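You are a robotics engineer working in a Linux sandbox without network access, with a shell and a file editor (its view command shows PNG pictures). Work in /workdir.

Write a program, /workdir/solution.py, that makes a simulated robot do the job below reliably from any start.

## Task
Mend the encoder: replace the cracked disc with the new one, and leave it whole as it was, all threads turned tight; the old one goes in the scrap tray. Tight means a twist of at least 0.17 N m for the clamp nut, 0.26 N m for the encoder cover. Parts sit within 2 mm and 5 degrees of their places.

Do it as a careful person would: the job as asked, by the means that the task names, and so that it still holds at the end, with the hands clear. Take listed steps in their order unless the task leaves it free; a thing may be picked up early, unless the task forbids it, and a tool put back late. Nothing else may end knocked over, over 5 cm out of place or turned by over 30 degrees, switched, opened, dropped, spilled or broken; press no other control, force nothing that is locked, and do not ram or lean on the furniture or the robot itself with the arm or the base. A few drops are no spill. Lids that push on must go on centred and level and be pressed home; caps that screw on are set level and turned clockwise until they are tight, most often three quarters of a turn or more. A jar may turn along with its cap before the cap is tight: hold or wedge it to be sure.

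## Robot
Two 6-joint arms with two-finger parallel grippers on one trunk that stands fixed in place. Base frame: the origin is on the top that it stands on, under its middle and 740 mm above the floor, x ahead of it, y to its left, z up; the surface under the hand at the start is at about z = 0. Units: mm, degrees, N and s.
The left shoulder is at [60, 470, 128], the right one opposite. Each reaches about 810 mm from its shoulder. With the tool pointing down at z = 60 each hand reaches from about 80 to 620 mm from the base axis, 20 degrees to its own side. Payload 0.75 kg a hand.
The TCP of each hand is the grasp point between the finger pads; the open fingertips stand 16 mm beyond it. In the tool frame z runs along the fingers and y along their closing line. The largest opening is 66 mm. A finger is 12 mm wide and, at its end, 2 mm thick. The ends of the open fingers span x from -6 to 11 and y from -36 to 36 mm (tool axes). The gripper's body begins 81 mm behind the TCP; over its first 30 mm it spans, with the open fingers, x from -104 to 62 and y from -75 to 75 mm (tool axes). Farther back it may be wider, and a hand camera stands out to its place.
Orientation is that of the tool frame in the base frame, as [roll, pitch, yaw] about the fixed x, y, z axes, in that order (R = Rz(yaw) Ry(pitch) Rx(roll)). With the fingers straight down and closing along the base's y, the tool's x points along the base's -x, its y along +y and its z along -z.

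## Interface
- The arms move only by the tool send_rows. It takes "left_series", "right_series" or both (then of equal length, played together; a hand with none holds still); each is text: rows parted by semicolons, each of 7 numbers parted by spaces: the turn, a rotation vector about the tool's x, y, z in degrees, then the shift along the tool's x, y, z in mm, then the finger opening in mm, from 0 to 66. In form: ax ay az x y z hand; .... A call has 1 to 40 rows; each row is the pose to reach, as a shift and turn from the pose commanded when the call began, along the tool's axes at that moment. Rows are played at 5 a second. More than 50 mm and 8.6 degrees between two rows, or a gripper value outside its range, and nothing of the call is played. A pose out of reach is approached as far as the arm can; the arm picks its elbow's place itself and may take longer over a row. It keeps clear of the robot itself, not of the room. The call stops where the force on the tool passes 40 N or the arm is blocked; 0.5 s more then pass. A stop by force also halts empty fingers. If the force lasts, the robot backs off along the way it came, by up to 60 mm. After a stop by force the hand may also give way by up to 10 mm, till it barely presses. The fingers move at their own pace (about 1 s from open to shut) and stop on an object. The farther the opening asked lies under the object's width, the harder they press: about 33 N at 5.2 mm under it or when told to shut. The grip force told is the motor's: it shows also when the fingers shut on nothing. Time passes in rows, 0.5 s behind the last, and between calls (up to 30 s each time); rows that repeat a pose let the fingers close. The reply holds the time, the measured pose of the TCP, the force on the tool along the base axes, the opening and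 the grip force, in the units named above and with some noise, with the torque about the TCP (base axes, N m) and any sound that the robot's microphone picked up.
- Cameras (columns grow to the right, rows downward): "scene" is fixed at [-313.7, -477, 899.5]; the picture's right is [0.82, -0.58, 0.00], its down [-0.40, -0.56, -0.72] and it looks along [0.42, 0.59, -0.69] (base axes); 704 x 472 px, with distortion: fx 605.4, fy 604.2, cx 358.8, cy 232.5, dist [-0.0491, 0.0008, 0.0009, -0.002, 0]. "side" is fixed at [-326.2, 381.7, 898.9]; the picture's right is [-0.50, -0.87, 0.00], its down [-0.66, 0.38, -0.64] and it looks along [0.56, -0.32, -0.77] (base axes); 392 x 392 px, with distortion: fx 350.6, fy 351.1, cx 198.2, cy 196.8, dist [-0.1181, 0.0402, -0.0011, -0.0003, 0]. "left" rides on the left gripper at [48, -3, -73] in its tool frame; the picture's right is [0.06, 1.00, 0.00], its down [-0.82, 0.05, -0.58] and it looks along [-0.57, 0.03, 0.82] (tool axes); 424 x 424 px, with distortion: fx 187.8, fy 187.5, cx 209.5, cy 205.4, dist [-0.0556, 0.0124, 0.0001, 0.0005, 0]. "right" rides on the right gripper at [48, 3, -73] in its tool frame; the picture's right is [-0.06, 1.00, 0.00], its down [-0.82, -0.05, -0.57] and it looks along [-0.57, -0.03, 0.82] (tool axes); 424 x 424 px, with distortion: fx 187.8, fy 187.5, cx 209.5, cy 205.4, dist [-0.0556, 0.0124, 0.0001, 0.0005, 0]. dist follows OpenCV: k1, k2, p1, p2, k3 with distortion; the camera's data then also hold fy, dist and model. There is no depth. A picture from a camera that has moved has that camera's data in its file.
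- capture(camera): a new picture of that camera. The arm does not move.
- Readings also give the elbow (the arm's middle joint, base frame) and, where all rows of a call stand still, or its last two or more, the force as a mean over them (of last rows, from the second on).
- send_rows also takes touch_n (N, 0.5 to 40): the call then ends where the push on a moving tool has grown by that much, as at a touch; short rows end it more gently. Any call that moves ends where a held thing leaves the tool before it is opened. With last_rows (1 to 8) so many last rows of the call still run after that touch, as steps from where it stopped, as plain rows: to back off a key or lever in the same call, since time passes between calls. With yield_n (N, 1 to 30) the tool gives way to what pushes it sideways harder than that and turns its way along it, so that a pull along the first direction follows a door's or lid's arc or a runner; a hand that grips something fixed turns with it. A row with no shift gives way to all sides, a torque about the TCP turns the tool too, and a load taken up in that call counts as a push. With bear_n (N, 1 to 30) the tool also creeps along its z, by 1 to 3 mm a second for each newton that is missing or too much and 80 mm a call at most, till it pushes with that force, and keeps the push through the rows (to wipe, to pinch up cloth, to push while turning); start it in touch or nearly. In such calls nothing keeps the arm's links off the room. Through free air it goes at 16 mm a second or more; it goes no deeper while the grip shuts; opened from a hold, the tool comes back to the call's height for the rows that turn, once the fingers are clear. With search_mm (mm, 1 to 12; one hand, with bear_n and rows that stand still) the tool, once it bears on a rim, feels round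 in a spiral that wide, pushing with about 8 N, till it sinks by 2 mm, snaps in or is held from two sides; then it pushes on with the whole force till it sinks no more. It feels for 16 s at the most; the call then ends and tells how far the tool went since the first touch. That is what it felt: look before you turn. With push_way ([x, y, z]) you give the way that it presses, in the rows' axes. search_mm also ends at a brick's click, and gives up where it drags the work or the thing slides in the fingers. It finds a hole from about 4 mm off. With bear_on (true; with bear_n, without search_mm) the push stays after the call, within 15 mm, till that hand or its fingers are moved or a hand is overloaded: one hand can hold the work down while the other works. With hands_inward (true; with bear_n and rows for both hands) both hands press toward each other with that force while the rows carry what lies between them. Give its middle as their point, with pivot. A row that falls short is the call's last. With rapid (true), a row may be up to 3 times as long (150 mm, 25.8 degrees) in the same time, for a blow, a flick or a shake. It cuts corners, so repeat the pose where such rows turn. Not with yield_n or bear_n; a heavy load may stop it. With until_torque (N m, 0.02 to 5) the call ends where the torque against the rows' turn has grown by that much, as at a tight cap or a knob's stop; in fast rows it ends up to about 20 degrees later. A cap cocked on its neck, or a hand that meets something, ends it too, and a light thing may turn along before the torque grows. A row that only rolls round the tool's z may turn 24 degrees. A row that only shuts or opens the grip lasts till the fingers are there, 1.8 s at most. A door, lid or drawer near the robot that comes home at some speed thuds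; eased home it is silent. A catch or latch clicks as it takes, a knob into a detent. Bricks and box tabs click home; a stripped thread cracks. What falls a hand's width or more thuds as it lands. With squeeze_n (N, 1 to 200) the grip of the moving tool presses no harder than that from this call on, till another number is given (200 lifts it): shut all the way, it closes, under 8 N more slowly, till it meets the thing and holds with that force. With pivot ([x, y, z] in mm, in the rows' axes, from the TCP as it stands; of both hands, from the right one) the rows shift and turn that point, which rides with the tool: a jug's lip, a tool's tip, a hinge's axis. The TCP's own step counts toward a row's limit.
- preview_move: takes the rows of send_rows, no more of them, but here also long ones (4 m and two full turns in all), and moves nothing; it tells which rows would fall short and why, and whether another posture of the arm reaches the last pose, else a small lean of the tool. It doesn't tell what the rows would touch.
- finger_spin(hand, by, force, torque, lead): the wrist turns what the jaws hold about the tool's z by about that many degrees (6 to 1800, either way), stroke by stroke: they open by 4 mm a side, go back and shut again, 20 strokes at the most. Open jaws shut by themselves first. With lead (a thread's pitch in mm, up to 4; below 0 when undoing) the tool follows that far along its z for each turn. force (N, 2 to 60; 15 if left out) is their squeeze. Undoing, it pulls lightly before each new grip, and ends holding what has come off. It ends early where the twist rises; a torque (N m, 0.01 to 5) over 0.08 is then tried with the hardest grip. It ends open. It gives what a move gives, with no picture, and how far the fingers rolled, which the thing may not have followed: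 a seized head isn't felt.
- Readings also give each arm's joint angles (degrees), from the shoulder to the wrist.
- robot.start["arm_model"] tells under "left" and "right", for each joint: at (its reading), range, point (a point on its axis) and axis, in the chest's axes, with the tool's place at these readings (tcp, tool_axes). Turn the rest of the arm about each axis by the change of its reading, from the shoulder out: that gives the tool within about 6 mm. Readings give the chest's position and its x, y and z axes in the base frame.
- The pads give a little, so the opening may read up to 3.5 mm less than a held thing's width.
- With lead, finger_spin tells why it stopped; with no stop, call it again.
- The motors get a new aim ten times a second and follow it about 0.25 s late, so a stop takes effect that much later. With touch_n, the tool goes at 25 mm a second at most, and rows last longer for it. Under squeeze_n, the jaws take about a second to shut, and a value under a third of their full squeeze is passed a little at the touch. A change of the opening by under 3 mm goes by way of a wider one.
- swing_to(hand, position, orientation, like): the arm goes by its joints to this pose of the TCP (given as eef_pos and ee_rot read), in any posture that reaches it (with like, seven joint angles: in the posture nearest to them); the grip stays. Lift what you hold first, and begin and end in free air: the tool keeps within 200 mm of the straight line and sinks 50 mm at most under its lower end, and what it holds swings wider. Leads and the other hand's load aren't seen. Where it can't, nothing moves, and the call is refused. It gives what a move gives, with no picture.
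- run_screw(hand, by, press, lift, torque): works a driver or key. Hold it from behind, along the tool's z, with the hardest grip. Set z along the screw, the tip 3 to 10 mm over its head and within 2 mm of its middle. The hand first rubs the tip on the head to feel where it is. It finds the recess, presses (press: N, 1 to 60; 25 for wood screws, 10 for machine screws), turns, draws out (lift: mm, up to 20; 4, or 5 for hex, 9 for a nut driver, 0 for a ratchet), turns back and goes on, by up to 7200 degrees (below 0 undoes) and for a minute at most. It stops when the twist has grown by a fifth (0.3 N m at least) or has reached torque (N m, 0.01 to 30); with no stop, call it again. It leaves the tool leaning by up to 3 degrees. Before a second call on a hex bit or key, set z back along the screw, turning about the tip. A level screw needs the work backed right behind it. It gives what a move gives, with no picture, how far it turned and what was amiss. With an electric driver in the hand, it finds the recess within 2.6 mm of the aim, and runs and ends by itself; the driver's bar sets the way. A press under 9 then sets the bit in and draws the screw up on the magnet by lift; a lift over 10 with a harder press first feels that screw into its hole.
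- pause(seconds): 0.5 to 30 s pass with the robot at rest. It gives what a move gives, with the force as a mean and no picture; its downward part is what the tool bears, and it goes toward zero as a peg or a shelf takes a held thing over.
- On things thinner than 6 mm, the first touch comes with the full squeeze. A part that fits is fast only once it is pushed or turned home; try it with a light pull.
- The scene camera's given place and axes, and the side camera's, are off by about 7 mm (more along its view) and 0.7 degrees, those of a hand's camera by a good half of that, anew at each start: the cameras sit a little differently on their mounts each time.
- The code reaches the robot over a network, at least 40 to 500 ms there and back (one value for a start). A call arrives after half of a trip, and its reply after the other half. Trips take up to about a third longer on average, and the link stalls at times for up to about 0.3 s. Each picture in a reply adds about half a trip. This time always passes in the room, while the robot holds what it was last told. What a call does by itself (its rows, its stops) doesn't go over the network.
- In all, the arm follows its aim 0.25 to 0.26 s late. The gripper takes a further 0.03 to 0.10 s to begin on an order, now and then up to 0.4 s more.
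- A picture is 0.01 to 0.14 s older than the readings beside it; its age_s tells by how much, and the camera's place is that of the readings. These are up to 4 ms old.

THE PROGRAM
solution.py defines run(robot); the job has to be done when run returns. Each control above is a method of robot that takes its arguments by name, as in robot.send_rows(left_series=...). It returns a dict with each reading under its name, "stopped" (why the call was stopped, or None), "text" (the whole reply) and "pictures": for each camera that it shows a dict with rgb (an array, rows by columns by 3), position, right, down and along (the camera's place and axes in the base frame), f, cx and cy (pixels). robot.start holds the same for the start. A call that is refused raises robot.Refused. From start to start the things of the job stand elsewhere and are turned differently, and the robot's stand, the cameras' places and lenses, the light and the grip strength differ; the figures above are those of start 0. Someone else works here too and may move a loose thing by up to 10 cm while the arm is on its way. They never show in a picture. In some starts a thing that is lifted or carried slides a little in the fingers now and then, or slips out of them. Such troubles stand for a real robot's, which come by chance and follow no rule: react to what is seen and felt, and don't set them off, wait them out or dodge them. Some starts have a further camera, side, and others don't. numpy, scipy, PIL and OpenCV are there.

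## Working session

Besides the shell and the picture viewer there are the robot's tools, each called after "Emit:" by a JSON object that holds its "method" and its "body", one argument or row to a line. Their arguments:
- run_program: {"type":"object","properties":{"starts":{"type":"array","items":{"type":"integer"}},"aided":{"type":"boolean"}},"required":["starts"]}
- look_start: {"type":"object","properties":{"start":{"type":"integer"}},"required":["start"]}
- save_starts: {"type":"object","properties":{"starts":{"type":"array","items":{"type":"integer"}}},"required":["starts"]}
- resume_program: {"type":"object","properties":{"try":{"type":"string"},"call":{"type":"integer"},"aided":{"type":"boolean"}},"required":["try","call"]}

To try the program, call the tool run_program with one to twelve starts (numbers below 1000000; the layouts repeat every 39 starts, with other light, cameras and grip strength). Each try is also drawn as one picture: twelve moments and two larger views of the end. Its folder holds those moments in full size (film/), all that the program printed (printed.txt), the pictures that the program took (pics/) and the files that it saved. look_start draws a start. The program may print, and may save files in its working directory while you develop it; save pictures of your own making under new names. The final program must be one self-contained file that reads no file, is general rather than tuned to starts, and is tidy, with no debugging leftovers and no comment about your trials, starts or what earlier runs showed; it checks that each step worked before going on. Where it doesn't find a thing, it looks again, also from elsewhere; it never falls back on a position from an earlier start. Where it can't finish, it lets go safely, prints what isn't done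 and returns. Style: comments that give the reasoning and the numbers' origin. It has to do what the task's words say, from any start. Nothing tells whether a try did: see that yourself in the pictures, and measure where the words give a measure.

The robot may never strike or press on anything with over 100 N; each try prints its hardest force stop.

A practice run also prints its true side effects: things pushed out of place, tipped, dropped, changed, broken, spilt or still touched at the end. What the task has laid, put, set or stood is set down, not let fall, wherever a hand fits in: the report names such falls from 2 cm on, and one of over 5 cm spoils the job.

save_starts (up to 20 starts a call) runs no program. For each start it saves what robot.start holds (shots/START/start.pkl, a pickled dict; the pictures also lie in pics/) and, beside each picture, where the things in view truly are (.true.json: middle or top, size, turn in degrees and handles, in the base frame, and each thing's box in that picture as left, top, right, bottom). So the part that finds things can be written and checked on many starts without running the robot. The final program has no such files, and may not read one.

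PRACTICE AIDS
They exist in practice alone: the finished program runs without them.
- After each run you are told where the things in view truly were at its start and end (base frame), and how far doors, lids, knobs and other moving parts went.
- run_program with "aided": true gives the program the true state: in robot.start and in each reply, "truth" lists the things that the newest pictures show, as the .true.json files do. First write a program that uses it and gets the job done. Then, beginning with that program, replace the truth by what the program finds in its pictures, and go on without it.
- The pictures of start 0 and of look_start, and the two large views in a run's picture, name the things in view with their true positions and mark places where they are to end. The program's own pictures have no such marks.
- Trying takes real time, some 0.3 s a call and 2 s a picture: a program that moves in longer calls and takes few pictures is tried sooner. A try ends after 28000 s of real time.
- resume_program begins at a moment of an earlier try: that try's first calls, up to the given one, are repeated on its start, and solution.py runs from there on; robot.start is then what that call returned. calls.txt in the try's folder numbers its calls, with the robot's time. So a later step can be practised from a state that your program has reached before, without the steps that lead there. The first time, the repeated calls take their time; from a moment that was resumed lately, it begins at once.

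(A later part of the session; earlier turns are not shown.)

Emit:
{"method": "run_program", "body": {
  "starts": [512,513,514,515,516,517,518,519,520,521,522,523]
}}

```text
start 512: the program ran to its end; ended at 682 s after 387 calls; force stops 0; side effects: none; picture: runs/062_start512/film.png
truly, at the start (base frame, mm): new disc middle [115.0, 226.0, 15.0], turned 73.0 degrees; encoder cover middle [175.0, 140.0, 82.0], turned -90.0 degrees; encoder scrap top [215.0, -90.0, 4.0], turned -90.0 degrees; leaflet middle [382.0, 221.0, 133.0], turned -83.0 degrees; card tray left back ear middle [234.0, -558.0, 2.0], turned to 0.0 degrees (shut 90.0, open 0.0); card tray left inner wall middle [145.0, -488.0, 2.0], turned to 0.0 degrees (shut 90.0, open 0.0); leaflet middle [474.0, -680.0, 133.0], turned -90.0 degrees; card tray left wall top middle [145.0, -520.0, 2.0], turned to 0.0 degrees (shut 90.0, open 0.0); card tray left outer wall middle [145.0, -552.0, 2.0], turned to 0.0 degrees (shut 90.0, open 0.0); card tray back wall middle [236.0, -680.0, 2.0], turned to 0.0 degrees (shut 90.0, open 0.0); card tray left front ear middle [56.0, -558.0, 2.0], turned to 0.0 degrees (shut 90.0, open 0.0); card tray middle [145.0, -680.0, 2.0], turned -90.0 degrees; blue impeller middle [50.0, -320.0, 23.0], turned -79.0 degrees; red impeller middle [320.0, -770.0, 23.0], turned -90.0 degrees
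truly, at the end (base frame, mm): new disc middle [175.0, 140.0, 76.0], turned 140.0 degrees; encoder cover middle [175.0, 140.0, 82.0], turned 22.0 degrees; cracked disc middle [216.0, -79.0, 12.0], turned -91.0 degrees; encoder scrap top [215.0, -90.0, 4.0], turned -90.0 degrees; leaflet middle [382.0, 221.0, 133.0], turned -83.0 degrees; disc carrier middle [56.0, 242.0, 11.0], turned -110.0 degrees; card tray left back ear middle [234.0, -558.0, 2.0], turned to 0.0 degrees (shut 90.0, open 0.0); card tray left inner wall middle [145.0, -488.0, 2.0], turned to 0.0 degrees (shut 90.0, open 0.0); leaflet middle [474.0, -680.0, 133.0], turned -90.0 degrees; card tray left wall top middle [145.0, -520.0, 2.0], turned to 0.0 degrees (shut 90.0, open 0.0); card tray left outer wall middle [145.0, -552.0, 2.0], turned to 0.0 degrees (shut 90.0, open 0.0); card tray back wall middle [236.0, -680.0, 2.0], turned to 0.0 degrees (shut 90.0, open 0.0); card tray left front ear middle [56.0, -558.0, 2.0], turned to 0.0 degrees (shut 90.0, open 0.0); card tray middle [145.0, -680.0, 2.0], turned -90.0 degrees; blue impeller middle [50.0, -320.0, 23.0], turned -79.0 degrees; red impeller middle [320.0, -770.0, 23.0], turned -90.0 degrees
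truly, parts that move: card tray left back ear turns from 90 (shut) to 0 (open) degrees: 0 at the start, 0 to 0 on the way, 0 at the end; card tray left inner wall turns from 90 (shut) to 0 (open) degrees: 0 at the start, 0 to 0 on the way, 0 at the end; card tray left wall top turns from 90 (shut) to 0 (open) degrees: 0 at the start, 0 to 0 on the way, 0 at the end; card tray left outer wall turns from 90 (shut) to 0 (open) degrees: 0 at the start, 0 to 0 on the way, 0 at the end; card tray back wall turns from 90 (shut) to 0 (open) degrees: 0 at the start, 0 to 0 on the way, 0 at the end; card tray left front ear turns from 90 (shut) to 0 (open) degrees: 0 at the start, 0 to 0 on the way, 0 at the end
The clamp nut is turned to 0.26 N m.
The cover is turned to 0.55 N m.
Done.
calls 387 pics 83 time 682.1 cpu 26

start 513: the program ran to its end; ended at 713 s after 402 calls; force stops 0; side effects: none; picture: runs/062_start513/film.png
truly, at the start (base frame, mm): new disc middle [190.0, 371.0, 17.0], turned 167.0 degrees; encoder cover middle [175.0, 140.0, 82.0], turned -90.0 degrees; encoder scrap top [215.0, -90.0, 4.0], turned -90.0 degrees; disc carrier middle [217.0, 393.0, 11.0], turned -64.0 degrees; card tray left back ear middle [234.0, -558.0, 2.0], turned to 0.0 degrees (shut 90.0, open 0.0); leaflet middle [401.0, 87.0, 133.0], turned -95.0 degrees; card tray left inner wall middle [145.0, -488.0, 2.0], turned to 0.0 degrees (shut 90.0, open 0.0); leaflet middle [474.0, -680.0, 133.0], turned -90.0 degrees; card tray left wall top middle [145.0, -520.0, 2.0], turned to 0.0 degrees (shut 90.0, open 0.0); card tray left outer wall middle [145.0, -552.0, 2.0], turned to 0.0 degrees (shut 90.0, open 0.0); card tray back wall middle [236.0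, -680.0, 2.0], turned to 0.0 degrees (shut 90.0, open 0.0); card tray left front ear middle [56.0, -558.0, 2.0], turned to 0.0 degrees (shut 90.0, open 0.0); card tray middle [145.0, -680.0, 2.0], turned -90.0 degrees; blue impeller middle [50.0, -320.0, 23.0], turned -79.0 degrees; red impeller middle [320.0, -770.0, 23.0], turned -90.0 degrees
truly, at the end (base frame, mm): new disc middle [175.0, 140.0, 76.0], turned 122.0 degrees; encoder cover middle [175.0, 140.0, 82.0], turned -54.0 degrees; cracked disc middle [211.0, -75.0, 12.0], turned -88.0 degrees; encoder scrap top [215.0, -90.0, 4.0], turned -90.0 degrees; disc carrier middle [217.0, 393.0, 11.0], turned -64.0 degrees; card tray left back ear middle [234.0, -558.0, 2.0], turned to 0.0 degrees (shut 90.0, open 0.0); card tray left inner wall middle [145.0, -488.0, 2.0], turned to 0.0 degrees (shut 90.0, open 0.0); leaflet middle [474.0, -680.0, 133.0], turned -90.0 degrees; card tray left wall top middle [145.0, -520.0, 2.0], turned to 0.0 degrees (shut 90.0, open 0.0); card tray left outer wall middle [145.0, -552.0, 2.0], turned to 0.0 degrees (shut 90.0, open 0.0); card tray back wall middle [236.0, -680.0, 2.0], turned to 0.0 degrees (shut 90.0, open 0.0); leaflet middle [401.0, 87.0, 133.0], turned -95.0 degrees; card tray left front ear middle [56.0, -558.0, 2.0], turned to 0.0 degrees (shut 90.0, open 0.0); card tray middle [145.0, -680.0, 2.0], turned -90.0 degrees; blue impeller middle [50.0, -320.0, 23.0], turned -79.0 degrees; red impeller middle [320.0, -770.0, 23.0], turned -90.0 degrees
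truly, parts that move: card tray left back ear turns from 90 (shut) to 0 (open) degrees: 0 at the start, 0 to 0 on the way, 0 at the end; card tray left inner wall turns from 90 (shut) to 0 (open) degrees: 0 at the start, 0 to 0 on the way, 0 at the end; card tray left wall top turns from 90 (shut) to 0 (open) degrees: 0 at the start, 0 to 0 on the way, 0 at the end; card tray left outer wall turns from 90 (shut) to 0 (open) degrees: 0 at the start, 0 to 0 on the way, 0 at the end; card tray back wall turns from 90 (shut) to 0 (open) degrees: 0 at the start, 0 to 0 on the way, 0 at the end; card tray left front ear turns from 90 (shut) to 0 (open) degrees: 0 at the start, 0 to 0 on the way, 0 at the end
Mishap: the cover slipped out of the fingers.
The clamp nut is turned to 0.29 N m.
The cover is turned to 0.39 N m.
Done.
calls 402 pics 86 time 712.9 cpu 26

start 514: the program ran to its end; ended at 663 s after 398 calls; force stops 0; side effects: none; picture: runs/062_start514/film.png
truly, at the start (base frame, mm): new disc middle [232.0, 418.0, 8.0], turned -12.0 degrees; encoder cover middle [175.0, 190.0, 82.0], turned -90.0 degrees; encoder scrap top [215.0, -40.0, 4.0], turned -90.0 degrees; leaflet middle [430.0, 284.0, 133.0], turned -84.0 degrees; disc carrier middle [145.0, 390.0, 11.0], turned -90.0 degrees; card tray left back ear middle [234.0, -508.0, 2.0], turned to 0.0 degrees (shut 90.0, open 0.0); leaflet middle [474.0, -630.0, 133.0], turned -90.0 degrees; card tray left wall top middle [145.0, -470.0, 2.0], turned to 0.0 degrees (shut 90.0, open 0.0); card tray left inner wall middle [145.0, -438.0, 2.0], turned to 0.0 degrees (shut 90.0, open 0.0); card tray left outer wall middle [145.0, -502.0, 2.0], turned to 0.0 degrees (shut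 90.0, open 0.0); card tray back wall middle [236.0, -630.0, 2.0], turned to 0.0 degrees (shut 90.0, open 0.0); card tray middle [145.0, -630.0, 2.0], turned -90.0 degrees; red impeller middle [320.0, -720.0, 23.0], turned -90.0 degrees; card tray right back ear middle [234.0, -752.0, 2.0], turned to 0.0 degrees (shut 90.0, open 0.0); card tray front wall middle [54.0, -630.0, 2.0], turned to 0.0 degrees (shut 90.0, open 0.0); blue impeller middle [50.0, -270.0, 23.0], turned -79.0 degrees
truly, at the end (base frame, mm): new disc middle [175.0, 190.0, 76.0], turned -64.0 degrees; encoder cover middle [175.0, 190.0, 82.0], turned 30.0 degrees; cracked disc middle [217.0, -37.0, 12.0], turned -95.0 degrees; encoder scrap top [215.0, -40.0, 4.0], turned -90.0 degrees; disc carrier middle [145.0, 390.0, 11.0], turned -90.0 degrees; card tray left back ear middle [234.0, -508.0, 2.0], turned to 0.0 degrees (shut 90.0, open 0.0); leaflet middle [474.0, -630.0, 133.0], turned -90.0 degrees; leaflet middle [430.0, 284.0, 133.0], turned -84.0 degrees; card tray left wall top middle [145.0, -470.0, 2.0], turned to 0.0 degrees (shut 90.0, open 0.0); card tray left inner wall middle [145.0, -438.0, 2.0], turned to 0.0 degrees (shut 90.0, open 0.0); card tray left outer wall middle [145.0, -502.0, 2.0], turned to 0.0 degrees (shut 90.0, open 0.0); card tray back wall middle [236.0, -630.0, 2.0], turned to 0.0 degrees (shut 90.0, open 0.0); card tray middle [145.0, -630.0, 2.0], turned -90.0 degrees; red impeller middle [320.0, -720.0, 23.0], turned -90.0 degrees; card tray right back ear middle [234.0, -752.0, 2.0], turned to 0.0 degrees (shut 90.0, open 0.0); card tray front wall middle [54.0, -630.0, 2.0], turned to 0.0 degrees (shut 90.0, open 0.0)
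truly, parts that move: card tray left back ear turns from 90 (shut) to 0 (open) degrees: 0 at the start, 0 to 0 on the way, 0 at the end; card tray left wall top turns from 90 (shut) to 0 (open) degrees: 0 at the start, 0 to 0 on the way, 0 at the end; card tray left inner wall turns from 90 (shut) to 0 (open) degrees: 0 at the start, 0 to 0 on the way, 0 at the end; card tray left outer wall turns from 90 (shut) to 0 (open) degrees: 0 at the start, 0 to 0 on the way, 0 at the end; card tray back wall turns from 90 (shut) to 0 (open) degrees: 0 at the start, 0 to 0 on the way, 0 at the end; card tray right back ear turns from 90 (shut) to 0 (open) degrees: 0 at the start, 0 to 0 on the way, 0 at the end; card tray front wall turns from 90 (shut) to 0 (open) degrees: 0 at the start, 0 to 0 on the way, 0 at the end
The clamp nut is turned to 0.22 N m.
The cover is turned to 0.42 N m.
Done.
calls 398 pics 84 time 663.2 cpu 25

start 515: the program ran to its end; ended at 783 s after 408 calls; force stops 0; side effects: none; picture: runs/062_start515/film.png
truly, at the start (base frame, mm): new disc middle [59.0, 242.0, 8.0], turned -97.0 degrees; encoder cover middle [125.0, 140.0, 82.0], turned -90.0 degrees; encoder scrap top [165.0, -90.0, 4.0], turned -90.0 degrees; leaflet middle [299.0, 249.0, 133.0], turned -90.0 degrees; leaflet middle [424.0, -680.0, 133.0], turned -90.0 degrees; card tray left back ear middle [184.0, -558.0, 2.0], turned to 0.0 degrees (shut 90.0, open 0.0); disc carrier middle [95.0, 340.0, 11.0], turned -90.0 degrees; card tray left outer wall middle [95.0, -552.0, 2.0], turned to 0.0 degrees (shut 90.0, open 0.0); card tray back wall middle [186.0, -680.0, 2.0], turned to 0.0 degrees (shut 90.0, open 0.0); red impeller middle [270.0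, -770.0, 23.0], turned -90.0 degrees; card tray middle [95.0, -680.0, 2.0], turned -90.0 degrees
truly, at the end (base frame, mm): new disc middle [125.0, 140.0, 76.0], turned -67.0 degrees; encoder cover middle [125.0, 140.0, 82.0], turned -23.0 degrees; cracked disc middle [166.0, -88.0, 12.0], turned -89.0 degrees; encoder scrap top [165.0, -90.0, 4.0], turned -90.0 degrees; leaflet middle [299.0, 249.0, 133.0], turned -90.0 degrees; disc carrier middle [95.0, 340.0, 11.0], turned -90.0 degrees; leaflet middle [424.0, -680.0, 133.0], turned -90.0 degrees; card tray left back ear middle [184.0, -558.0, 2.0], turned to 0.0 degrees (shut 90.0, open 0.0); card tray left outer wall middle [95.0, -552.0, 2.0], turned to 0.0 degrees (shut 90.0, open 0.0); card tray back wall middle [186.0, -680.0, 2.0], turned to 0.0 degrees (shut 90.0, open 0.0); red impeller middle [270.0, -770.0, 23.0], turned -90.0 degrees; card tray middle [95.0, -680.0, 2.0], turned -90.0 degrees
truly, parts that move: card tray left back ear turns from 90 (shut) to 0 (open) degrees: 0 at the start, 0 to 0 on the way, 0 at the end; card tray left outer wall turns from 90 (shut) to 0 (open) degrees: 0 at the start, 0 to 0 on the way, 0 at the end; card tray back wall turns from 90 (shut) to 0 (open) degrees: 0 at the start, 0 to 0 on the way, 0 at the end
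The clamp nut is turned to 0.28 N m.
The cover is turned to 0.43 N m.
Done.
calls 408 pics 85 time 782.4 cpu 28

start 516: the program ran to its end; ended at 663 s after 429 calls; force stops 0; side effects: none; picture: runs/062_start516/film.png
truly, at the start (base frame, mm): new disc middle [-6.0, 344.0, 8.0], turned 3.0 degrees; encoder cover middle [175.0, 140.0, 82.0], turned -90.0 degrees; encoder scrap top [215.0, -90.0, 4.0], turned -90.0 degrees; leaflet middle [417.0, 233.0, 133.0], turned -102.0 degrees; card tray left back ear middle [234.0, -558.0, 2.0], turned to 0.0 degrees (shut 90.0, open 0.0); card tray left inner wall middle [145.0, -488.0, 2.0], turned to 0.0 degrees (shut 90.0, open 0.0); leaflet middle [474.0, -680.0, 133.0], turned -90.0 degrees; card tray left wall top middle [145.0, -520.0, 2.0], turned to 0.0 degrees (shut 90.0, open 0.0); card tray left outer wall middle [145.0, -552.0, 2.0], turned to 0.0 degrees (shut 90.0, open 0.0); disc carrier middle [69.0, 358.0, 11.0], turned -58.0 degrees; card tray back wall middle [236.0, -680.0, 2.0], turned to 0.0 degrees (shut 90.0, open 0.0); card tray middle [145.0, -680.0, 2.0], turned -90.0 degrees; blue plug middle [80.0, 708.0, 7.0], turned 1.0 degrees; blue impeller middle [50.0, -320.0, 23.0], turned -79.0 degrees; red impeller middle [320.0, -770.0, 23.0], turned -90.0 degrees
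truly, at the end (base frame, mm): new disc middle [175.0, 140.0, 76.0], turned 10.0 degrees; encoder cover middle [175.0, 140.0, 82.0], turned 61.0 degrees; cracked disc middle [213.0, -75.0, 12.0], turned -93.0 degrees; encoder scrap top [215.0, -90.0, 4.0], turned -90.0 degrees; disc carrier middle [69.0, 358.0, 11.0], turned -58.0 degrees; leaflet middle [417.0, 233.0, 133.0], turned -102.0 degrees; card tray left back ear middle [234.0, -558.0, 2.0], turned to 0.0 degrees (shut 90.0, open 0.0); card tray left inner wall middle [145.0, -488.0, 2.0], turned to 0.0 degrees (shut 90.0, open 0.0); leaflet middle [474.0, -680.0, 133.0], turned -90.0 degrees; card tray left wall top middle [145.0, -520.0, 2.0], turned to 0.0 degrees (shut 90.0, open 0.0); card tray left outer wall middle [145.0, -552.0, 2.0], turned to 0.0 degrees (shut 90.0, open 0.0); card tray back wall middle [236.0, -680.0, 2.0], turned to 0.0 degrees (shut 90.0, open 0.0); card tray middle [145.0, -680.0, 2.0], turned -90.0 degrees; blue impeller middle [50.0, -320.0, 23.0], turned -79.0 degrees; red impeller middle [320.0, -770.0, 23.0], turned -90.0 degrees
truly, parts that move: card tray left back ear turns from 90 (shut) to 0 (open) degrees: 0 at the start, 0 to 0 on the way, 0 at the end; card tray left inner wall turns from 90 (shut) to 0 (open) degrees: 0 at the start, 0 to 0 on the way, 0 at the end; card tray left wall top turns from 90 (shut) to 0 (open) degrees: 0 at the start, 0 to 0 on the way, 0 at the end; card tray left outer wall turns from 90 (shut) to 0 (open) degrees: 0 at the start, 0 to 0 on the way, 0 at the end; card tray back wall turns from 90 (shut) to 0 (open) degrees: 0 at the start, 0 to 0 on the way, 0 at the end
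Mishap: the new disc is no longer where it was.
The clamp nut is turned to 0.27 N m.
Mishap: the cover slipped out of the fingers.
The cover is turned to 0.39 N m.
Done.
calls 429 pics 89 time 663.4 cpu 29

start 517: the program ran to its end; ended at 721 s after 470 calls; force stops 0; side effects: none; picture: runs/062_start517/film.png
truly, at the start (base frame, mm): new disc middle [40.0, 339.0, 14.0], turned 69.0 degrees; encoder cover middle [175.0, 140.0, 82.0], turned -90.0 degrees; encoder scrap top [215.0, -90.0, 4.0], turned -90.0 degrees; card tray left back ear middle [234.0, -558.0, 2.0], turned to 0.0 degrees (shut 90.0, open 0.0); card tray left inner wall middle [145.0, -488.0, 2.0], turned to 0.0 degrees (shut 90.0, open 0.0); leaflet middle [474.0, -680.0, 133.0], turned -90.0 degrees; card tray left wall top middle [145.0, -520.0, 2.0], turned to 0.0 degrees (shut 90.0, open 0.0); card tray left outer wall middle [145.0, -552.0, 2.0], turned to 0.0 degrees (shut 90.0, open 0.0); card tray back wall middle [236.0, -680.0, 2.0], turned to 0.0 degrees (shut 90.0, open 0.0); card tray middle [145.0, -680.0, 2.0], turned -90.0 degrees; blue impeller middle [50.0, -320.0, 23.0], turned -79.0 degrees; red impeller middle [320.0, -770.0, 23.0], turned -90.0 degrees; disc carrier middle [38.0, 287.0, 11.0], turned -87.0 degrees
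truly, at the end (base frame, mm): new disc middle [175.0, 140.0, 76.0], turned 121.0 degrees; encoder cover middle [175.0, 140.0, 82.0], turned 24.0 degrees; cracked disc middle [212.0, -76.0, 12.0], turned -93.0 degrees; encoder scrap top [215.0, -91.0, 4.0], turned -90.0 degrees; disc carrier middle [38.0, 287.0, 11.0], turned -87.0 degrees; card tray left back ear middle [234.0, -558.0, 2.0], turned to 0.0 degrees (shut 90.0, open 0.0); card tray left inner wall middle [145.0, -488.0, 2.0], turned to 0.0 degrees (shut 90.0, open 0.0); leaflet middle [474.0, -680.0, 133.0], turned -90.0 degrees; card tray left wall top middle [145.0, -520.0, 2.0], turned to 0.0 degrees (shut 90.0, open 0.0); card tray left outer wall middle [145.0, -552.0, 2.0], turned to 0.0 degrees (shut 90.0, open 0.0); card tray back wall middle [236.0, -680.0, 2.0], turned to 0.0 degrees (shut 90.0, open 0.0); card tray middle [145.0, -680.0, 2.0], turned -90.0 degrees; leaflet middle [418.0, 55.0, 133.0], turned -90.0 degrees; blue impeller middle [50.0, -320.0, 23.0], turned -79.0 degrees; red impeller middle [320.0, -770.0, 23.0], turned -90.0 degrees
truly, parts that move: card tray left back ear turns from 90 (shut) to 0 (open) degrees: 0 at the start, 0 to 0 on the way, 0 at the end; card tray left inner wall turns from 90 (shut) to 0 (open) degrees: 0 at the start, 0 to 0 on the way, 0 at the end; card tray left wall top turns from 90 (shut) to 0 (open) degrees: 0 at the start, 0 to 0 on the way, 0 at the end; card tray left outer wall turns from 90 (shut) to 0 (open) degrees: 0 at the start, 0 to 0 on the way, 0 at the end; card tray back wall turns from 90 (shut) to 0 (open) degrees: 0 at the start, 0 to 0 on the way, 0 at the end
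Mishap: the new disc has slid in the fingers.
The clamp nut is turned to 0.26 N m.
The cover is turned to 0.48 N m.
Done.
calls 470 pics 90 time 720.7 cpu 29

start 518: the program ran to its end; ended at 632 s after 398 calls; force stops 0; side effects: none; picture: runs/062_start518/film.png
truly, at the start (base frame, mm): new disc middle [195.0, 267.0, 13.0], turned -113.0 degrees; encoder cover middle [175.0, 140.0, 82.0], turned -90.0 degrees; encoder scrap top [215.0, -90.0, 4.0], turned -90.0 degrees; leaflet middle [400.0, 257.0, 133.0], turned -82.0 degrees; card tray left back ear middle [234.0, -558.0, 2.0], turned to 0.0 degrees (shut 90.0, open 0.0); card tray left inner wall middle [145.0, -488.0, 2.0], turned to 0.0 degrees (shut 90.0, open 0.0); leaflet middle [474.0, -680.0, 133.0], turned -90.0 degrees; card tray left wall top middle [145.0, -520.0, 2.0], turned to 0.0 degrees (shut 90.0, open 0.0); card tray left outer wall middle [145.0, -552.0, 2.0], turned to 0.0 degrees (shut 90.0, open 0.0); disc carrier middle [149.0, 304.0, 11.0], turned -94.0 degrees; card tray back wall middle [236.0, -680.0, 2.0], turned to 0.0 degrees (shut 90.0, open 0.0); card tray middle [145.0, -680.0, 2.0], turned -90.0 degrees; blue impeller middle [50.0, -320.0, 23.0], turned -79.0 degrees; red impeller middle [320.0, -770.0, 23.0], turned -90.0 degrees
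truly, at the end (base frame, mm): new disc middle [175.0, 140.0, 76.0], turned -150.0 degrees; encoder cover middle [175.0, 140.0, 82.0], turned 32.0 degrees; cracked disc middle [213.0, -75.0, 12.0], turned -92.0 degrees; encoder scrap top [215.0, -90.0, 4.0], turned -90.0 degrees; disc carrier middle [149.0, 304.0, 11.0], turned -94.0 degrees; leaflet middle [400.0, 257.0, 133.0], turned -82.0 degrees; card tray left back ear middle [234.0, -558.0, 2.0], turned to 0.0 degrees (shut 90.0, open 0.0); card tray left inner wall middle [145.0, -488.0, 2.0], turned to 0.0 degrees (shut 90.0, open 0.0); leaflet middle [474.0, -680.0, 133.0], turned -90.0 degrees; card tray left wall top middle [145.0, -520.0, 2.0], turned to 0.0 degrees (shut 90.0, open 0.0); card tray left outer wall middle [145.0, -552.0, 2.0], turned to 0.0 degrees (shut 90.0, open 0.0); card tray back wall middle [236.0, -680.0, 2.0], turned to 0.0 degrees (shut 90.0, open 0.0); card tray middle [145.0, -680.0, 2.0], turned -90.0 degrees; blue impeller middle [50.0, -320.0, 23.0], turned -79.0 degrees; red impeller middle [320.0, -770.0, 23.0], turned -90.0 degrees
truly, parts that move: card tray left back ear turns from 90 (shut) to 0 (open) degrees: 0 at the start, 0 to 0 on the way, 0 at the end; card tray left inner wall turns from 90 (shut) to 0 (open) degrees: 0 at the start, 0 to 0 on the way, 0 at the end; card tray left wall top turns from 90 (shut) to 0 (open) degrees: 0 at the start, 0 to 0 on the way, 0 at the end; card tray left outer wall turns from 90 (shut) to 0 (open) degrees: 0 at the start, 0 to 0 on the way, 0 at the end; card tray back wall turns from 90 (shut) to 0 (open) degrees: 0 at the start, 0 to 0 on the way, 0 at the end
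The clamp nut is turned to 0.27 N m.
The cover is turned to 0.41 N m.
Done.
calls 398 pics 83 time 631.8 cpu 28

start 519: the program ran to its end; ended at 721 s after 390 calls; force stops 0; side effects: none; picture: runs/062_start519/film.png
truly, at the start (base frame, mm): new disc middle [209.0, 324.0, 17.0], turned -72.0 degrees; encoder cover middle [175.0, 140.0, 82.0], turned -90.0 degrees; encoder scrap top [215.0, -90.0, 4.0], turned -90.0 degrees; disc carrier middle [244.0, 324.0, 11.0], turned -98.0 degrees; card tray left back ear middle [234.0, -558.0, 2.0], turned to 0.0 degrees (shut 90.0, open 0.0); card tray left inner wall middle [145.0, -488.0, 2.0], turned to 0.0 degrees (shut 90.0, open 0.0); card tray left wall top middle [145.0, -520.0, 2.0], turned to 0.0 degrees (shut 90.0, open 0.0); leaflet middle [474.0, -680.0, 133.0], turned -90.0 degrees; card tray left outer wall middle [145.0, -552.0, 2.0], turned to 0.0 degrees (shut 90.0, open 0.0); card tray back wall middle [236.0, -680.0, 2.0], turned to 0.0 degrees (shut 90.0, open 0.0); leaflet middle [422.0, 73.0, 133.0], turned -95.0 degrees; card tray middle [145.0, -680.0, 2.0], turned -90.0 degrees; blue impeller middle [50.0, -320.0, 23.0], turned -79.0 degrees; red impeller middle [320.0, -770.0, 23.0], turned -90.0 degrees
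truly, at the end (base frame, mm): new disc middle [175.0, 140.0, 76.0], turned -101.0 degrees; encoder cover middle [175.0, 140.0, 82.0], turned 23.0 degrees; cracked disc middle [215.0, -77.0, 12.0], turned -94.0 degrees; encoder scrap top [215.0, -90.0, 4.0], turned -90.0 degrees; disc carrier middle [244.0, 324.0, 11.0], turned -98.0 degrees; card tray left back ear middle [234.0, -558.0, 2.0], turned to 0.0 degrees (shut 90.0, open 0.0); card tray left inner wall middle [145.0, -488.0, 2.0], turned to 0.0 degrees (shut 90.0, open 0.0); leaflet middle [474.0, -680.0, 133.0], turned -90.0 degrees; card tray left wall top middle [145.0, -520.0, 2.0], turned to 0.0 degrees (shut 90.0, open 0.0); card tray left outer wall middle [145.0, -552.0, 2.0], turned to 0.0 degrees (shut 90.0, open 0.0); card tray back wall middle [236.0, -680.0, 2.0], turned to 0.0 degrees (shut 90.0, open 0.0); leaflet middle [422.0, 73.0, 133.0], turned -95.0 degrees; card tray middle [145.0, -680.0, 2.0], turned -90.0 degrees; blue impeller middle [50.0, -320.0, 23.0], turned -79.0 degrees; red impeller middle [320.0, -770.0, 23.0], turned -90.0 degrees
truly, parts that move: card tray left back ear turns from 90 (shut) to 0 (open) degrees: 0 at the start, 0 to 0 on the way, 0 at the end; card tray left inner wall turns from 90 (shut) to 0 (open) degrees: 0 at the start, 0 to 0 on the way, 0 at the end; card tray left wall top turns from 90 (shut) to 0 (open) degrees: 0 at the start, 0 to 0 on the way, 0 at the end; card tray left outer wall turns from 90 (shut) to 0 (open) degrees: 0 at the start, 0 to 0 on the way, 0 at the end; card tray back wall turns from 90 (shut) to 0 (open) degrees: 0 at the start, 0 to 0 on the way, 0 at the end
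The clamp nut is turned to 0.27 N m.
The cover is turned to 0.49 N m.
Done.
calls 390 pics 82 time 721.0 cpu 23

start 520: the program ran to its end; ended at 666 s after 409 calls; force stops 0; side effects: none; picture: runs/062_start520/film.png
truly, at the start (base frame, mm): new disc middle [173.0, 290.0, 12.0], turned 76.0 degrees; encoder cover middle [175.0, 140.0, 82.0], turned -90.0 degrees; encoder scrap top [215.0, -90.0, 4.0], turned -90.0 degrees; leaflet middle [458.0, 267.0, 133.0], turned -92.0 degrees; card tray left back ear middle [234.0, -558.0, 2.0], turned to 0.0 degrees (shut 90.0, open 0.0); disc carrier middle [149.0, 347.0, 11.0], turned -74.0 degrees; card tray left inner wall middle [145.0, -488.0, 2.0], turned to 0.0 degrees (shut 90.0, open 0.0); leaflet middle [474.0, -680.0, 133.0], turned -90.0 degrees; card tray left wall top middle [145.0, -520.0, 2.0], turned to 0.0 degrees (shut 90.0, open 0.0); card tray left outer wall middle [145.0, -552.0, 2.0], turned to 0.0 degrees (shut 90.0, open 0.0); card tray back wall middle [236.0, -680.0, 2.0], turned to 0.0 degrees (shut 90.0, open 0.0); card tray left front ear middle [56.0, -558.0, 2.0], turned to 0.0 degrees (shut 90.0, open 0.0); card tray middle [145.0, -680.0, 2.0], turned -90.0 degrees; blue impeller middle [50.0, -320.0, 23.0], turned -79.0 degrees; red impeller middle [320.0, -770.0, 23.0], turned -90.0 degrees
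truly, at the end (base frame, mm): new disc middle [175.0, 140.0, 76.0], turned 62.0 degrees; encoder cover middle [175.0, 140.0, 82.0], turned 30.0 degrees; cracked disc middle [215.0, -73.0, 12.0], turned -91.0 degrees; encoder scrap top [215.0, -90.0, 4.0], turned -90.0 degrees; disc carrier middle [149.0, 347.0, 11.0], turned -74.0 degrees; card tray left back ear middle [234.0, -558.0, 2.0], turned to 0.0 degrees (shut 90.0, open 0.0); leaflet middle [458.0, 267.0, 133.0], turned -92.0 degrees; card tray left inner wall middle [145.0, -488.0, 2.0], turned to 0.0 degrees (shut 90.0, open 0.0); leaflet middle [474.0, -680.0, 133.0], turned -90.0 degrees; card tray left wall top middle [145.0, -520.0, 2.0], turned to 0.0 degrees (shut 90.0, open 0.0); card tray left outer wall middle [145.0, -552.0, 2.0], turned to 0.0 degrees (shut 90.0, open 0.0); card tray back wall middle [236.0, -680.0, 2.0], turned to 0.0 degrees (shut 90.0, open 0.0); card tray left front ear middle [56.0, -558.0, 2.0], turned to 0.0 degrees (shut 90.0, open 0.0); card tray middle [145.0, -680.0, 2.0], turned -90.0 degrees; blue impeller middle [50.0, -320.0, 23.0], turned -79.0 degrees; red impeller middle [320.0, -770.0, 23.0], turned -90.0 degrees
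truly, parts that move: card tray left back ear turns from 90 (shut) to 0 (open) degrees: 0 at the start, 0 to 0 on the way, 0 at the end; card tray left inner wall turns from 90 (shut) to 0 (open) degrees: 0 at the start, 0 to 0 on the way, 0 at the end; card tray left wall top turns from 90 (shut) to 0 (open) degrees: 0 at the start, 0 to 0 on the way, 0 at the end; card tray left outer wall turns from 90 (shut) to 0 (open) degrees: 0 at the start, 0 to 0 on the way, 0 at the end; card tray back wall turns from 90 (shut) to 0 (open) degrees: 0 at the start, 0 to 0 on the way, 0 at the end; card tray left front ear turns from 90 (shut) to 0 (open) degrees: 0 at the start, 0 to 0 on the way, 0 at the end
The clamp nut is turned to 0.29 N m.
The cover is turned to 0.41 N m.
Done.
calls 409 pics 85 time 666.0 cpu 26

start 521: the program ran to its end; ended at 652 s after 408 calls; force stops 0; side effects: none; picture: runs/062_start521/film.png
truly, at the start (base frame, mm): new disc middle [208.0, 423.0, 12.0], turned -165.0 degrees; encoder cover middle [175.0, 140.0, 82.0], turned -90.0 degrees; encoder scrap top [215.0, -90.0, 4.0], turned -90.0 degrees; leaflet middle [382.0, 250.0, 133.0], turned -88.0 degrees; card tray left back ear middle [234.0, -558.0, 2.0], turned to 0.0 degrees (shut 90.0, open 0.0); disc carrier middle [196.0, 362.0, 11.0], turned -69.0 degrees; card tray left inner wall middle [145.0, -488.0, 2.0], turned to 0.0 degrees (shut 90.0, open 0.0); leaflet middle [474.0, -680.0, 133.0], turned -90.0 degrees; card tray left wall top middle [145.0, -520.0, 2.0], turned to 0.0 degrees (shut 90.0, open 0.0); card tray left outer wall middle [145.0, -552.0, 2.0], turned to 0.0 degrees (shut 90.0, open 0.0); card tray back wall middle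 [236.0, -680.0, 2.0], turned to 0.0 degrees (shut 90.0, open 0.0); card tray middle [145.0, -680.0, 2.0], turned -90.0 degrees; blue impeller middle [50.0, -320.0, 23.0], turned -79.0 degrees; red impeller middle [320.0, -770.0, 23.0], turned -90.0 degrees
truly, at the end (base frame, mm): new disc middle [175.0, 140.0, 76.0], turned 141.0 degrees; encoder cover middle [175.0, 140.0, 82.0], turned 30.0 degrees; cracked disc middle [212.0, -75.0, 12.0], turned -93.0 degrees; encoder scrap top [215.0, -90.0, 4.0], turned -90.0 degrees; disc carrier middle [196.0, 362.0, 11.0], turned -69.0 degrees; leaflet middle [382.0, 250.0, 133.0], turned -88.0 degrees; card tray left back ear middle [234.0, -558.0, 2.0], turned to 0.0 degrees (shut 90.0, open 0.0); card tray left inner wall middle [145.0, -488.0, 2.0], turned to 0.0 degrees (shut 90.0, open 0.0); leaflet middle [474.0, -680.0, 133.0], turned -90.0 degrees; card tray left wall top middle [145.0, -520.0, 2.0], turned to 0.0 degrees (shut 90.0, open 0.0); card tray left outer wall middle [145.0, -552.0, 2.0], turned to 0.0 degrees (shut 90.0, open 0.0); card tray back wall middle [236.0, -680.0, 2.0], turned to 0.0 degrees (shut 90.0, open 0.0); card tray middle [145.0, -680.0, 2.0], turned -90.0 degrees; blue impeller middle [50.0, -320.0, 23.0], turned -79.0 degrees; red impeller middle [320.0, -770.0, 23.0], turned -90.0 degrees
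truly, parts that move: card tray left back ear turns from 90 (shut) to 0 (open) degrees: 0 at the start, 0 to 0 on the way, 0 at the end; card tray left inner wall turns from 90 (shut) to 0 (open) degrees: 0 at the start, 0 to 0 on the way, 0 at the end; card tray left wall top turns from 90 (shut) to 0 (open) degrees: 0 at the start, 0 to 0 on the way, 0 at the end; card tray left outer wall turns from 90 (shut) to 0 (open) degrees: 0 at the start, 0 to 0 on the way, 0 at the end; card tray back wall turns from 90 (shut) to 0 (open) degrees: 0 at the start, 0 to 0 on the way, 0 at the end
The clamp nut is turned to 0.22 N m.
The cover is turned to 0.42 N m.
Done.
calls 408 pics 80 time 652.4 cpu 25

start 522: the program ran to its end; ended at 675 s after 389 calls; force stops 0; side effects: none; picture: runs/062_start522/film.png
truly, at the start (base frame, mm): new disc middle [226.0, 253.0, 8.0], turned 87.0 degrees; encoder cover middle [175.0, 140.0, 82.0], turned -90.0 degrees; encoder scrap top [215.0, -90.0, 4.0], turned -90.0 degrees; card tray left back ear middle [234.0, -558.0, 2.0], turned to 0.0 degrees (shut 90.0, open 0.0); card tray left inner wall middle [145.0, -488.0, 2.0], turned to 0.0 degrees (shut 90.0, open 0.0); card tray left wall top middle [145.0, -520.0, 2.0], turned to 0.0 degrees (shut 90.0, open 0.0); leaflet middle [474.0, -680.0, 133.0], turned -90.0 degrees; card tray left outer wall middle [145.0, -552.0, 2.0], turned to 0.0 degrees (shut 90.0, open 0.0); leaflet middle [407.0, 229.0, 133.0], turned -90.0 degrees; card tray back wall middle [236.0, -680.0, 2.0], turned to 0.0 degrees (shut 90.0, open 0.0); card tray left front ear middle [56.0, -558.0, 2.0], turned to 0.0 degrees (shut 90.0, open 0.0); card tray middle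 [145.0, -680.0, 2.0], turned -90.0 degrees; disc carrier middle [145.0, 340.0, 11.0], turned -90.0 degrees; blue impeller middle [50.0, -320.0, 23.0], turned -79.0 degrees; red impeller middle [320.0, -770.0, 23.0], turned -90.0 degrees
truly, at the end (base frame, mm): new disc middle [175.0, 140.0, 76.0], turned 66.0 degrees; encoder cover middle [175.0, 140.0, 82.0], turned 23.0 degrees; cracked disc middle [211.0, -75.0, 12.0], turned -93.0 degrees; encoder scrap top [215.0, -90.0, 4.0], turned -90.0 degrees; disc carrier middle [145.0, 340.0, 11.0], turned -90.0 degrees; leaflet middle [407.0, 229.0, 133.0], turned -90.0 degrees; card tray left back ear middle [234.0, -558.0, 2.0], turned to 0.0 degrees (shut 90.0, open 0.0); card tray left inner wall middle [145.0, -488.0, 2.0], turned to 0.0 degrees (shut 90.0, open 0.0); leaflet middle [474.0, -680.0, 133.0], turned -90.0 degrees; card tray left wall top middle [145.0, -520.0, 2.0], turned to 0.0 degrees (shut 90.0, open 0.0); card tray left outer wall middle [145.0, -552.0, 2.0], turned to 0.0 degrees (shut 90.0, open 0.0); card tray back wall middle [236.0, -680.0, 2.0], turned to 0.0 degrees (shut 90.0, open 0.0); card tray left front ear middle [56.0, -558.0, 2.0], turned to 0.0 degrees (shut 90.0, open 0.0); card tray middle [145.0, -680.0, 2.0], turned -90.0 degrees; blue impeller middle [50.0, -320.0, 23.0], turned -79.0 degrees; red impeller middle [320.0, -770.0, 23.0], turned -90.0 degrees
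truly, parts that move: card tray left back ear turns from 90 (shut) to 0 (open) degrees: 0 at the start, 0 to 0 on the way, 0 at the end; card tray left inner wall turns from 90 (shut) to 0 (open) degrees: 0 at the start, 0 to 0 on the way, 0 at the end; card tray left wall top turns from 90 (shut) to 0 (open) degrees: 0 at the start, 0 to 0 on the way, 0 at the end; card tray left outer wall turns from 90 (shut) to 0 (open) degrees: 0 at the start, 0 to 0 on the way, 0 at the end; card tray back wall turns from 90 (shut) to 0 (open) degrees: 0 at the start, 0 to 0 on the way, 0 at the end; card tray left front ear turns from 90 (shut) to 0 (open) degrees: 0 at the start, 0 to 0 on the way, 0 at the end
The clamp nut is turned to 0.26 N m.
The cover is turned to 0.51 N m.
Done.
calls 389 pics 85 time 675.4 cpu 26

start 523: the program ran to its end; ended at 643 s after 386 calls; force stops 0; side effects: none; picture: runs/062_start523/film.png
truly, at the start (base frame, mm): new disc middle [136.0, 240.0, 8.0], turned -38.0 degrees; encoder cover middle [175.0, 140.0, 82.0], turned -90.0 degrees; encoder scrap top [215.0, -90.0, 4.0], turned -90.0 degrees; leaflet middle [393.0, 252.0, 133.0], turned -97.0 degrees; card tray left back ear middle [234.0, -558.0, 2.0], turned to 0.0 degrees (shut 90.0, open 0.0); card tray left inner wall middle [145.0, -488.0, 2.0], turned to 0.0 degrees (shut 90.0, open 0.0); card tray left wall top middle [145.0, -520.0, 2.0], turned to 0.0 degrees (shut 90.0, open 0.0); leaflet middle [474.0, -680.0, 133.0], turned -90.0 degrees; card tray left outer wall middle [145.0, -552.0, 2.0], turned to 0.0 degrees (shut 90.0, open 0.0); disc carrier middle [145.0, 340.0, 11.0], turned -90.0 degrees; card tray back wall middle [236.0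, -680.0, 2.0], turned to 0.0 degrees (shut 90.0, open 0.0); card tray middle [145.0, -680.0, 2.0], turned -90.0 degrees; blue impeller middle [50.0, -320.0, 23.0], turned -79.0 degrees; red impeller middle [320.0, -770.0, 23.0], turned -90.0 degrees
truly, at the end (base frame, mm): new disc middle [175.0, 140.0, 76.0], turned -68.0 degrees; encoder cover middle [175.0, 140.0, 82.0], turned 24.0 degrees; cracked disc middle [214.0, -76.0, 12.0], turned -87.0 degrees; encoder scrap top [215.0, -90.0, 4.0], turned -90.0 degrees; disc carrier middle [145.0, 340.0, 11.0], turned -90.0 degrees; leaflet middle [393.0, 252.0, 133.0], turned -97.0 degrees; card tray left back ear middle [234.0, -558.0, 2.0], turned to 0.0 degrees (shut 90.0, open 0.0); card tray left inner wall middle [145.0, -488.0, 2.0], turned to 0.0 degrees (shut 90.0, open 0.0); card tray left wall top middle [145.0, -520.0, 2.0], turned to 0.0 degrees (shut 90.0, open 0.0); leaflet middle [474.0, -680.0, 133.0], turned -90.0 degrees; card tray left outer wall middle [145.0, -552.0, 2.0], turned to 0.0 degrees (shut 90.0, open 0.0); card tray back wall middle [236.0, -680.0, 2.0], turned to 0.0 degrees (shut 90.0, open 0.0); card tray middle [145.0, -680.0, 2.0], turned -90.0 degrees; blue impeller middle [50.0, -320.0, 23.0], turned -79.0 degrees; red impeller middle [320.0, -770.0, 23.0], turned -90.0 degrees
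truly, parts that move: card tray left back ear turns from 90 (shut) to 0 (open) degrees: 0 at the start, 0 to 0 on the way, 0 at the end; card tray left inner wall turns from 90 (shut) to 0 (open) degrees: 0 at the start, 0 to 0 on the way, 0 at the end; card tray left wall top turns from 90 (shut) to 0 (open) degrees: 0 at the start, 0 to 0 on the way, 0 at the end; card tray left outer wall turns from 90 (shut) to 0 (open) degrees: 0 at the start, 0 to 0 on the way, 0 at the end; card tray back wall turns from 90 (shut) to 0 (open) degrees: 0 at the start, 0 to 0 on the way, 0 at the end
The clamp nut is turned to 0.26 N m.
The cover is turned to 0.51 N m.
Done.
calls 386 pics 81 time 643.4 cpu 34
```

```bash
cd /workdir; cat dev/mk.sh; ls; ls dev; wc -l src/*
```

```text
#!/bin/bash
cd /workdir
if [ "$1" = final ]; then cat src/[1-7]_*.py > solution.py; else cat src/[1-7]_*.py dev/tail.py $1 > solution.py; fi
python -c "import ast;ast.parse(open('solution.py').read())" && python -m pyflakes solution.py 2>/dev/null; wc -l solution.py
dev
pics
runs
shots
solution.py
src
start0
an1.py
an2.py
an3.py
an4.py
ba.py
base0.py
crop.py
dbg.py
drops.py
e1.py
e10.py
e11.py
e12.py
e2.py
e3.py
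e4.py
e5.py
e6.py
e7.py
e8.py
e9.py
ed.py
g1.py
g2.py
g3.py
g4.py
g5.py
g6.py
g7.py
g8.py
kin.py
layouts.pkl
lg.sh
mk.sh
mont.py
mount2.py
off.py
pr.sh
puton.py
r1.py
r2.py
r3.py
r4.py
r5.py
r6.py
res.py
s1.py
s2.py
s3.py
show.py
solution_021.py
solution_051.py
solution_056.py
solution_058.py
src_021
src_026
src_029
src_045
src_051
src_055
src_058
src_062
sum.py
t1.py
tail.py
tight.py
vis.py
x1.py
x_drop.py
x_drop2.py
x_res.py
   91 src/1_geometry.py
  200 src/2_shapes.py
  185 src/3_vision.py
  106 src/4_table.py
  318 src/5_arm.py
  356 src/6_scene.py
  461 src/7_job.py
 1717 total
```

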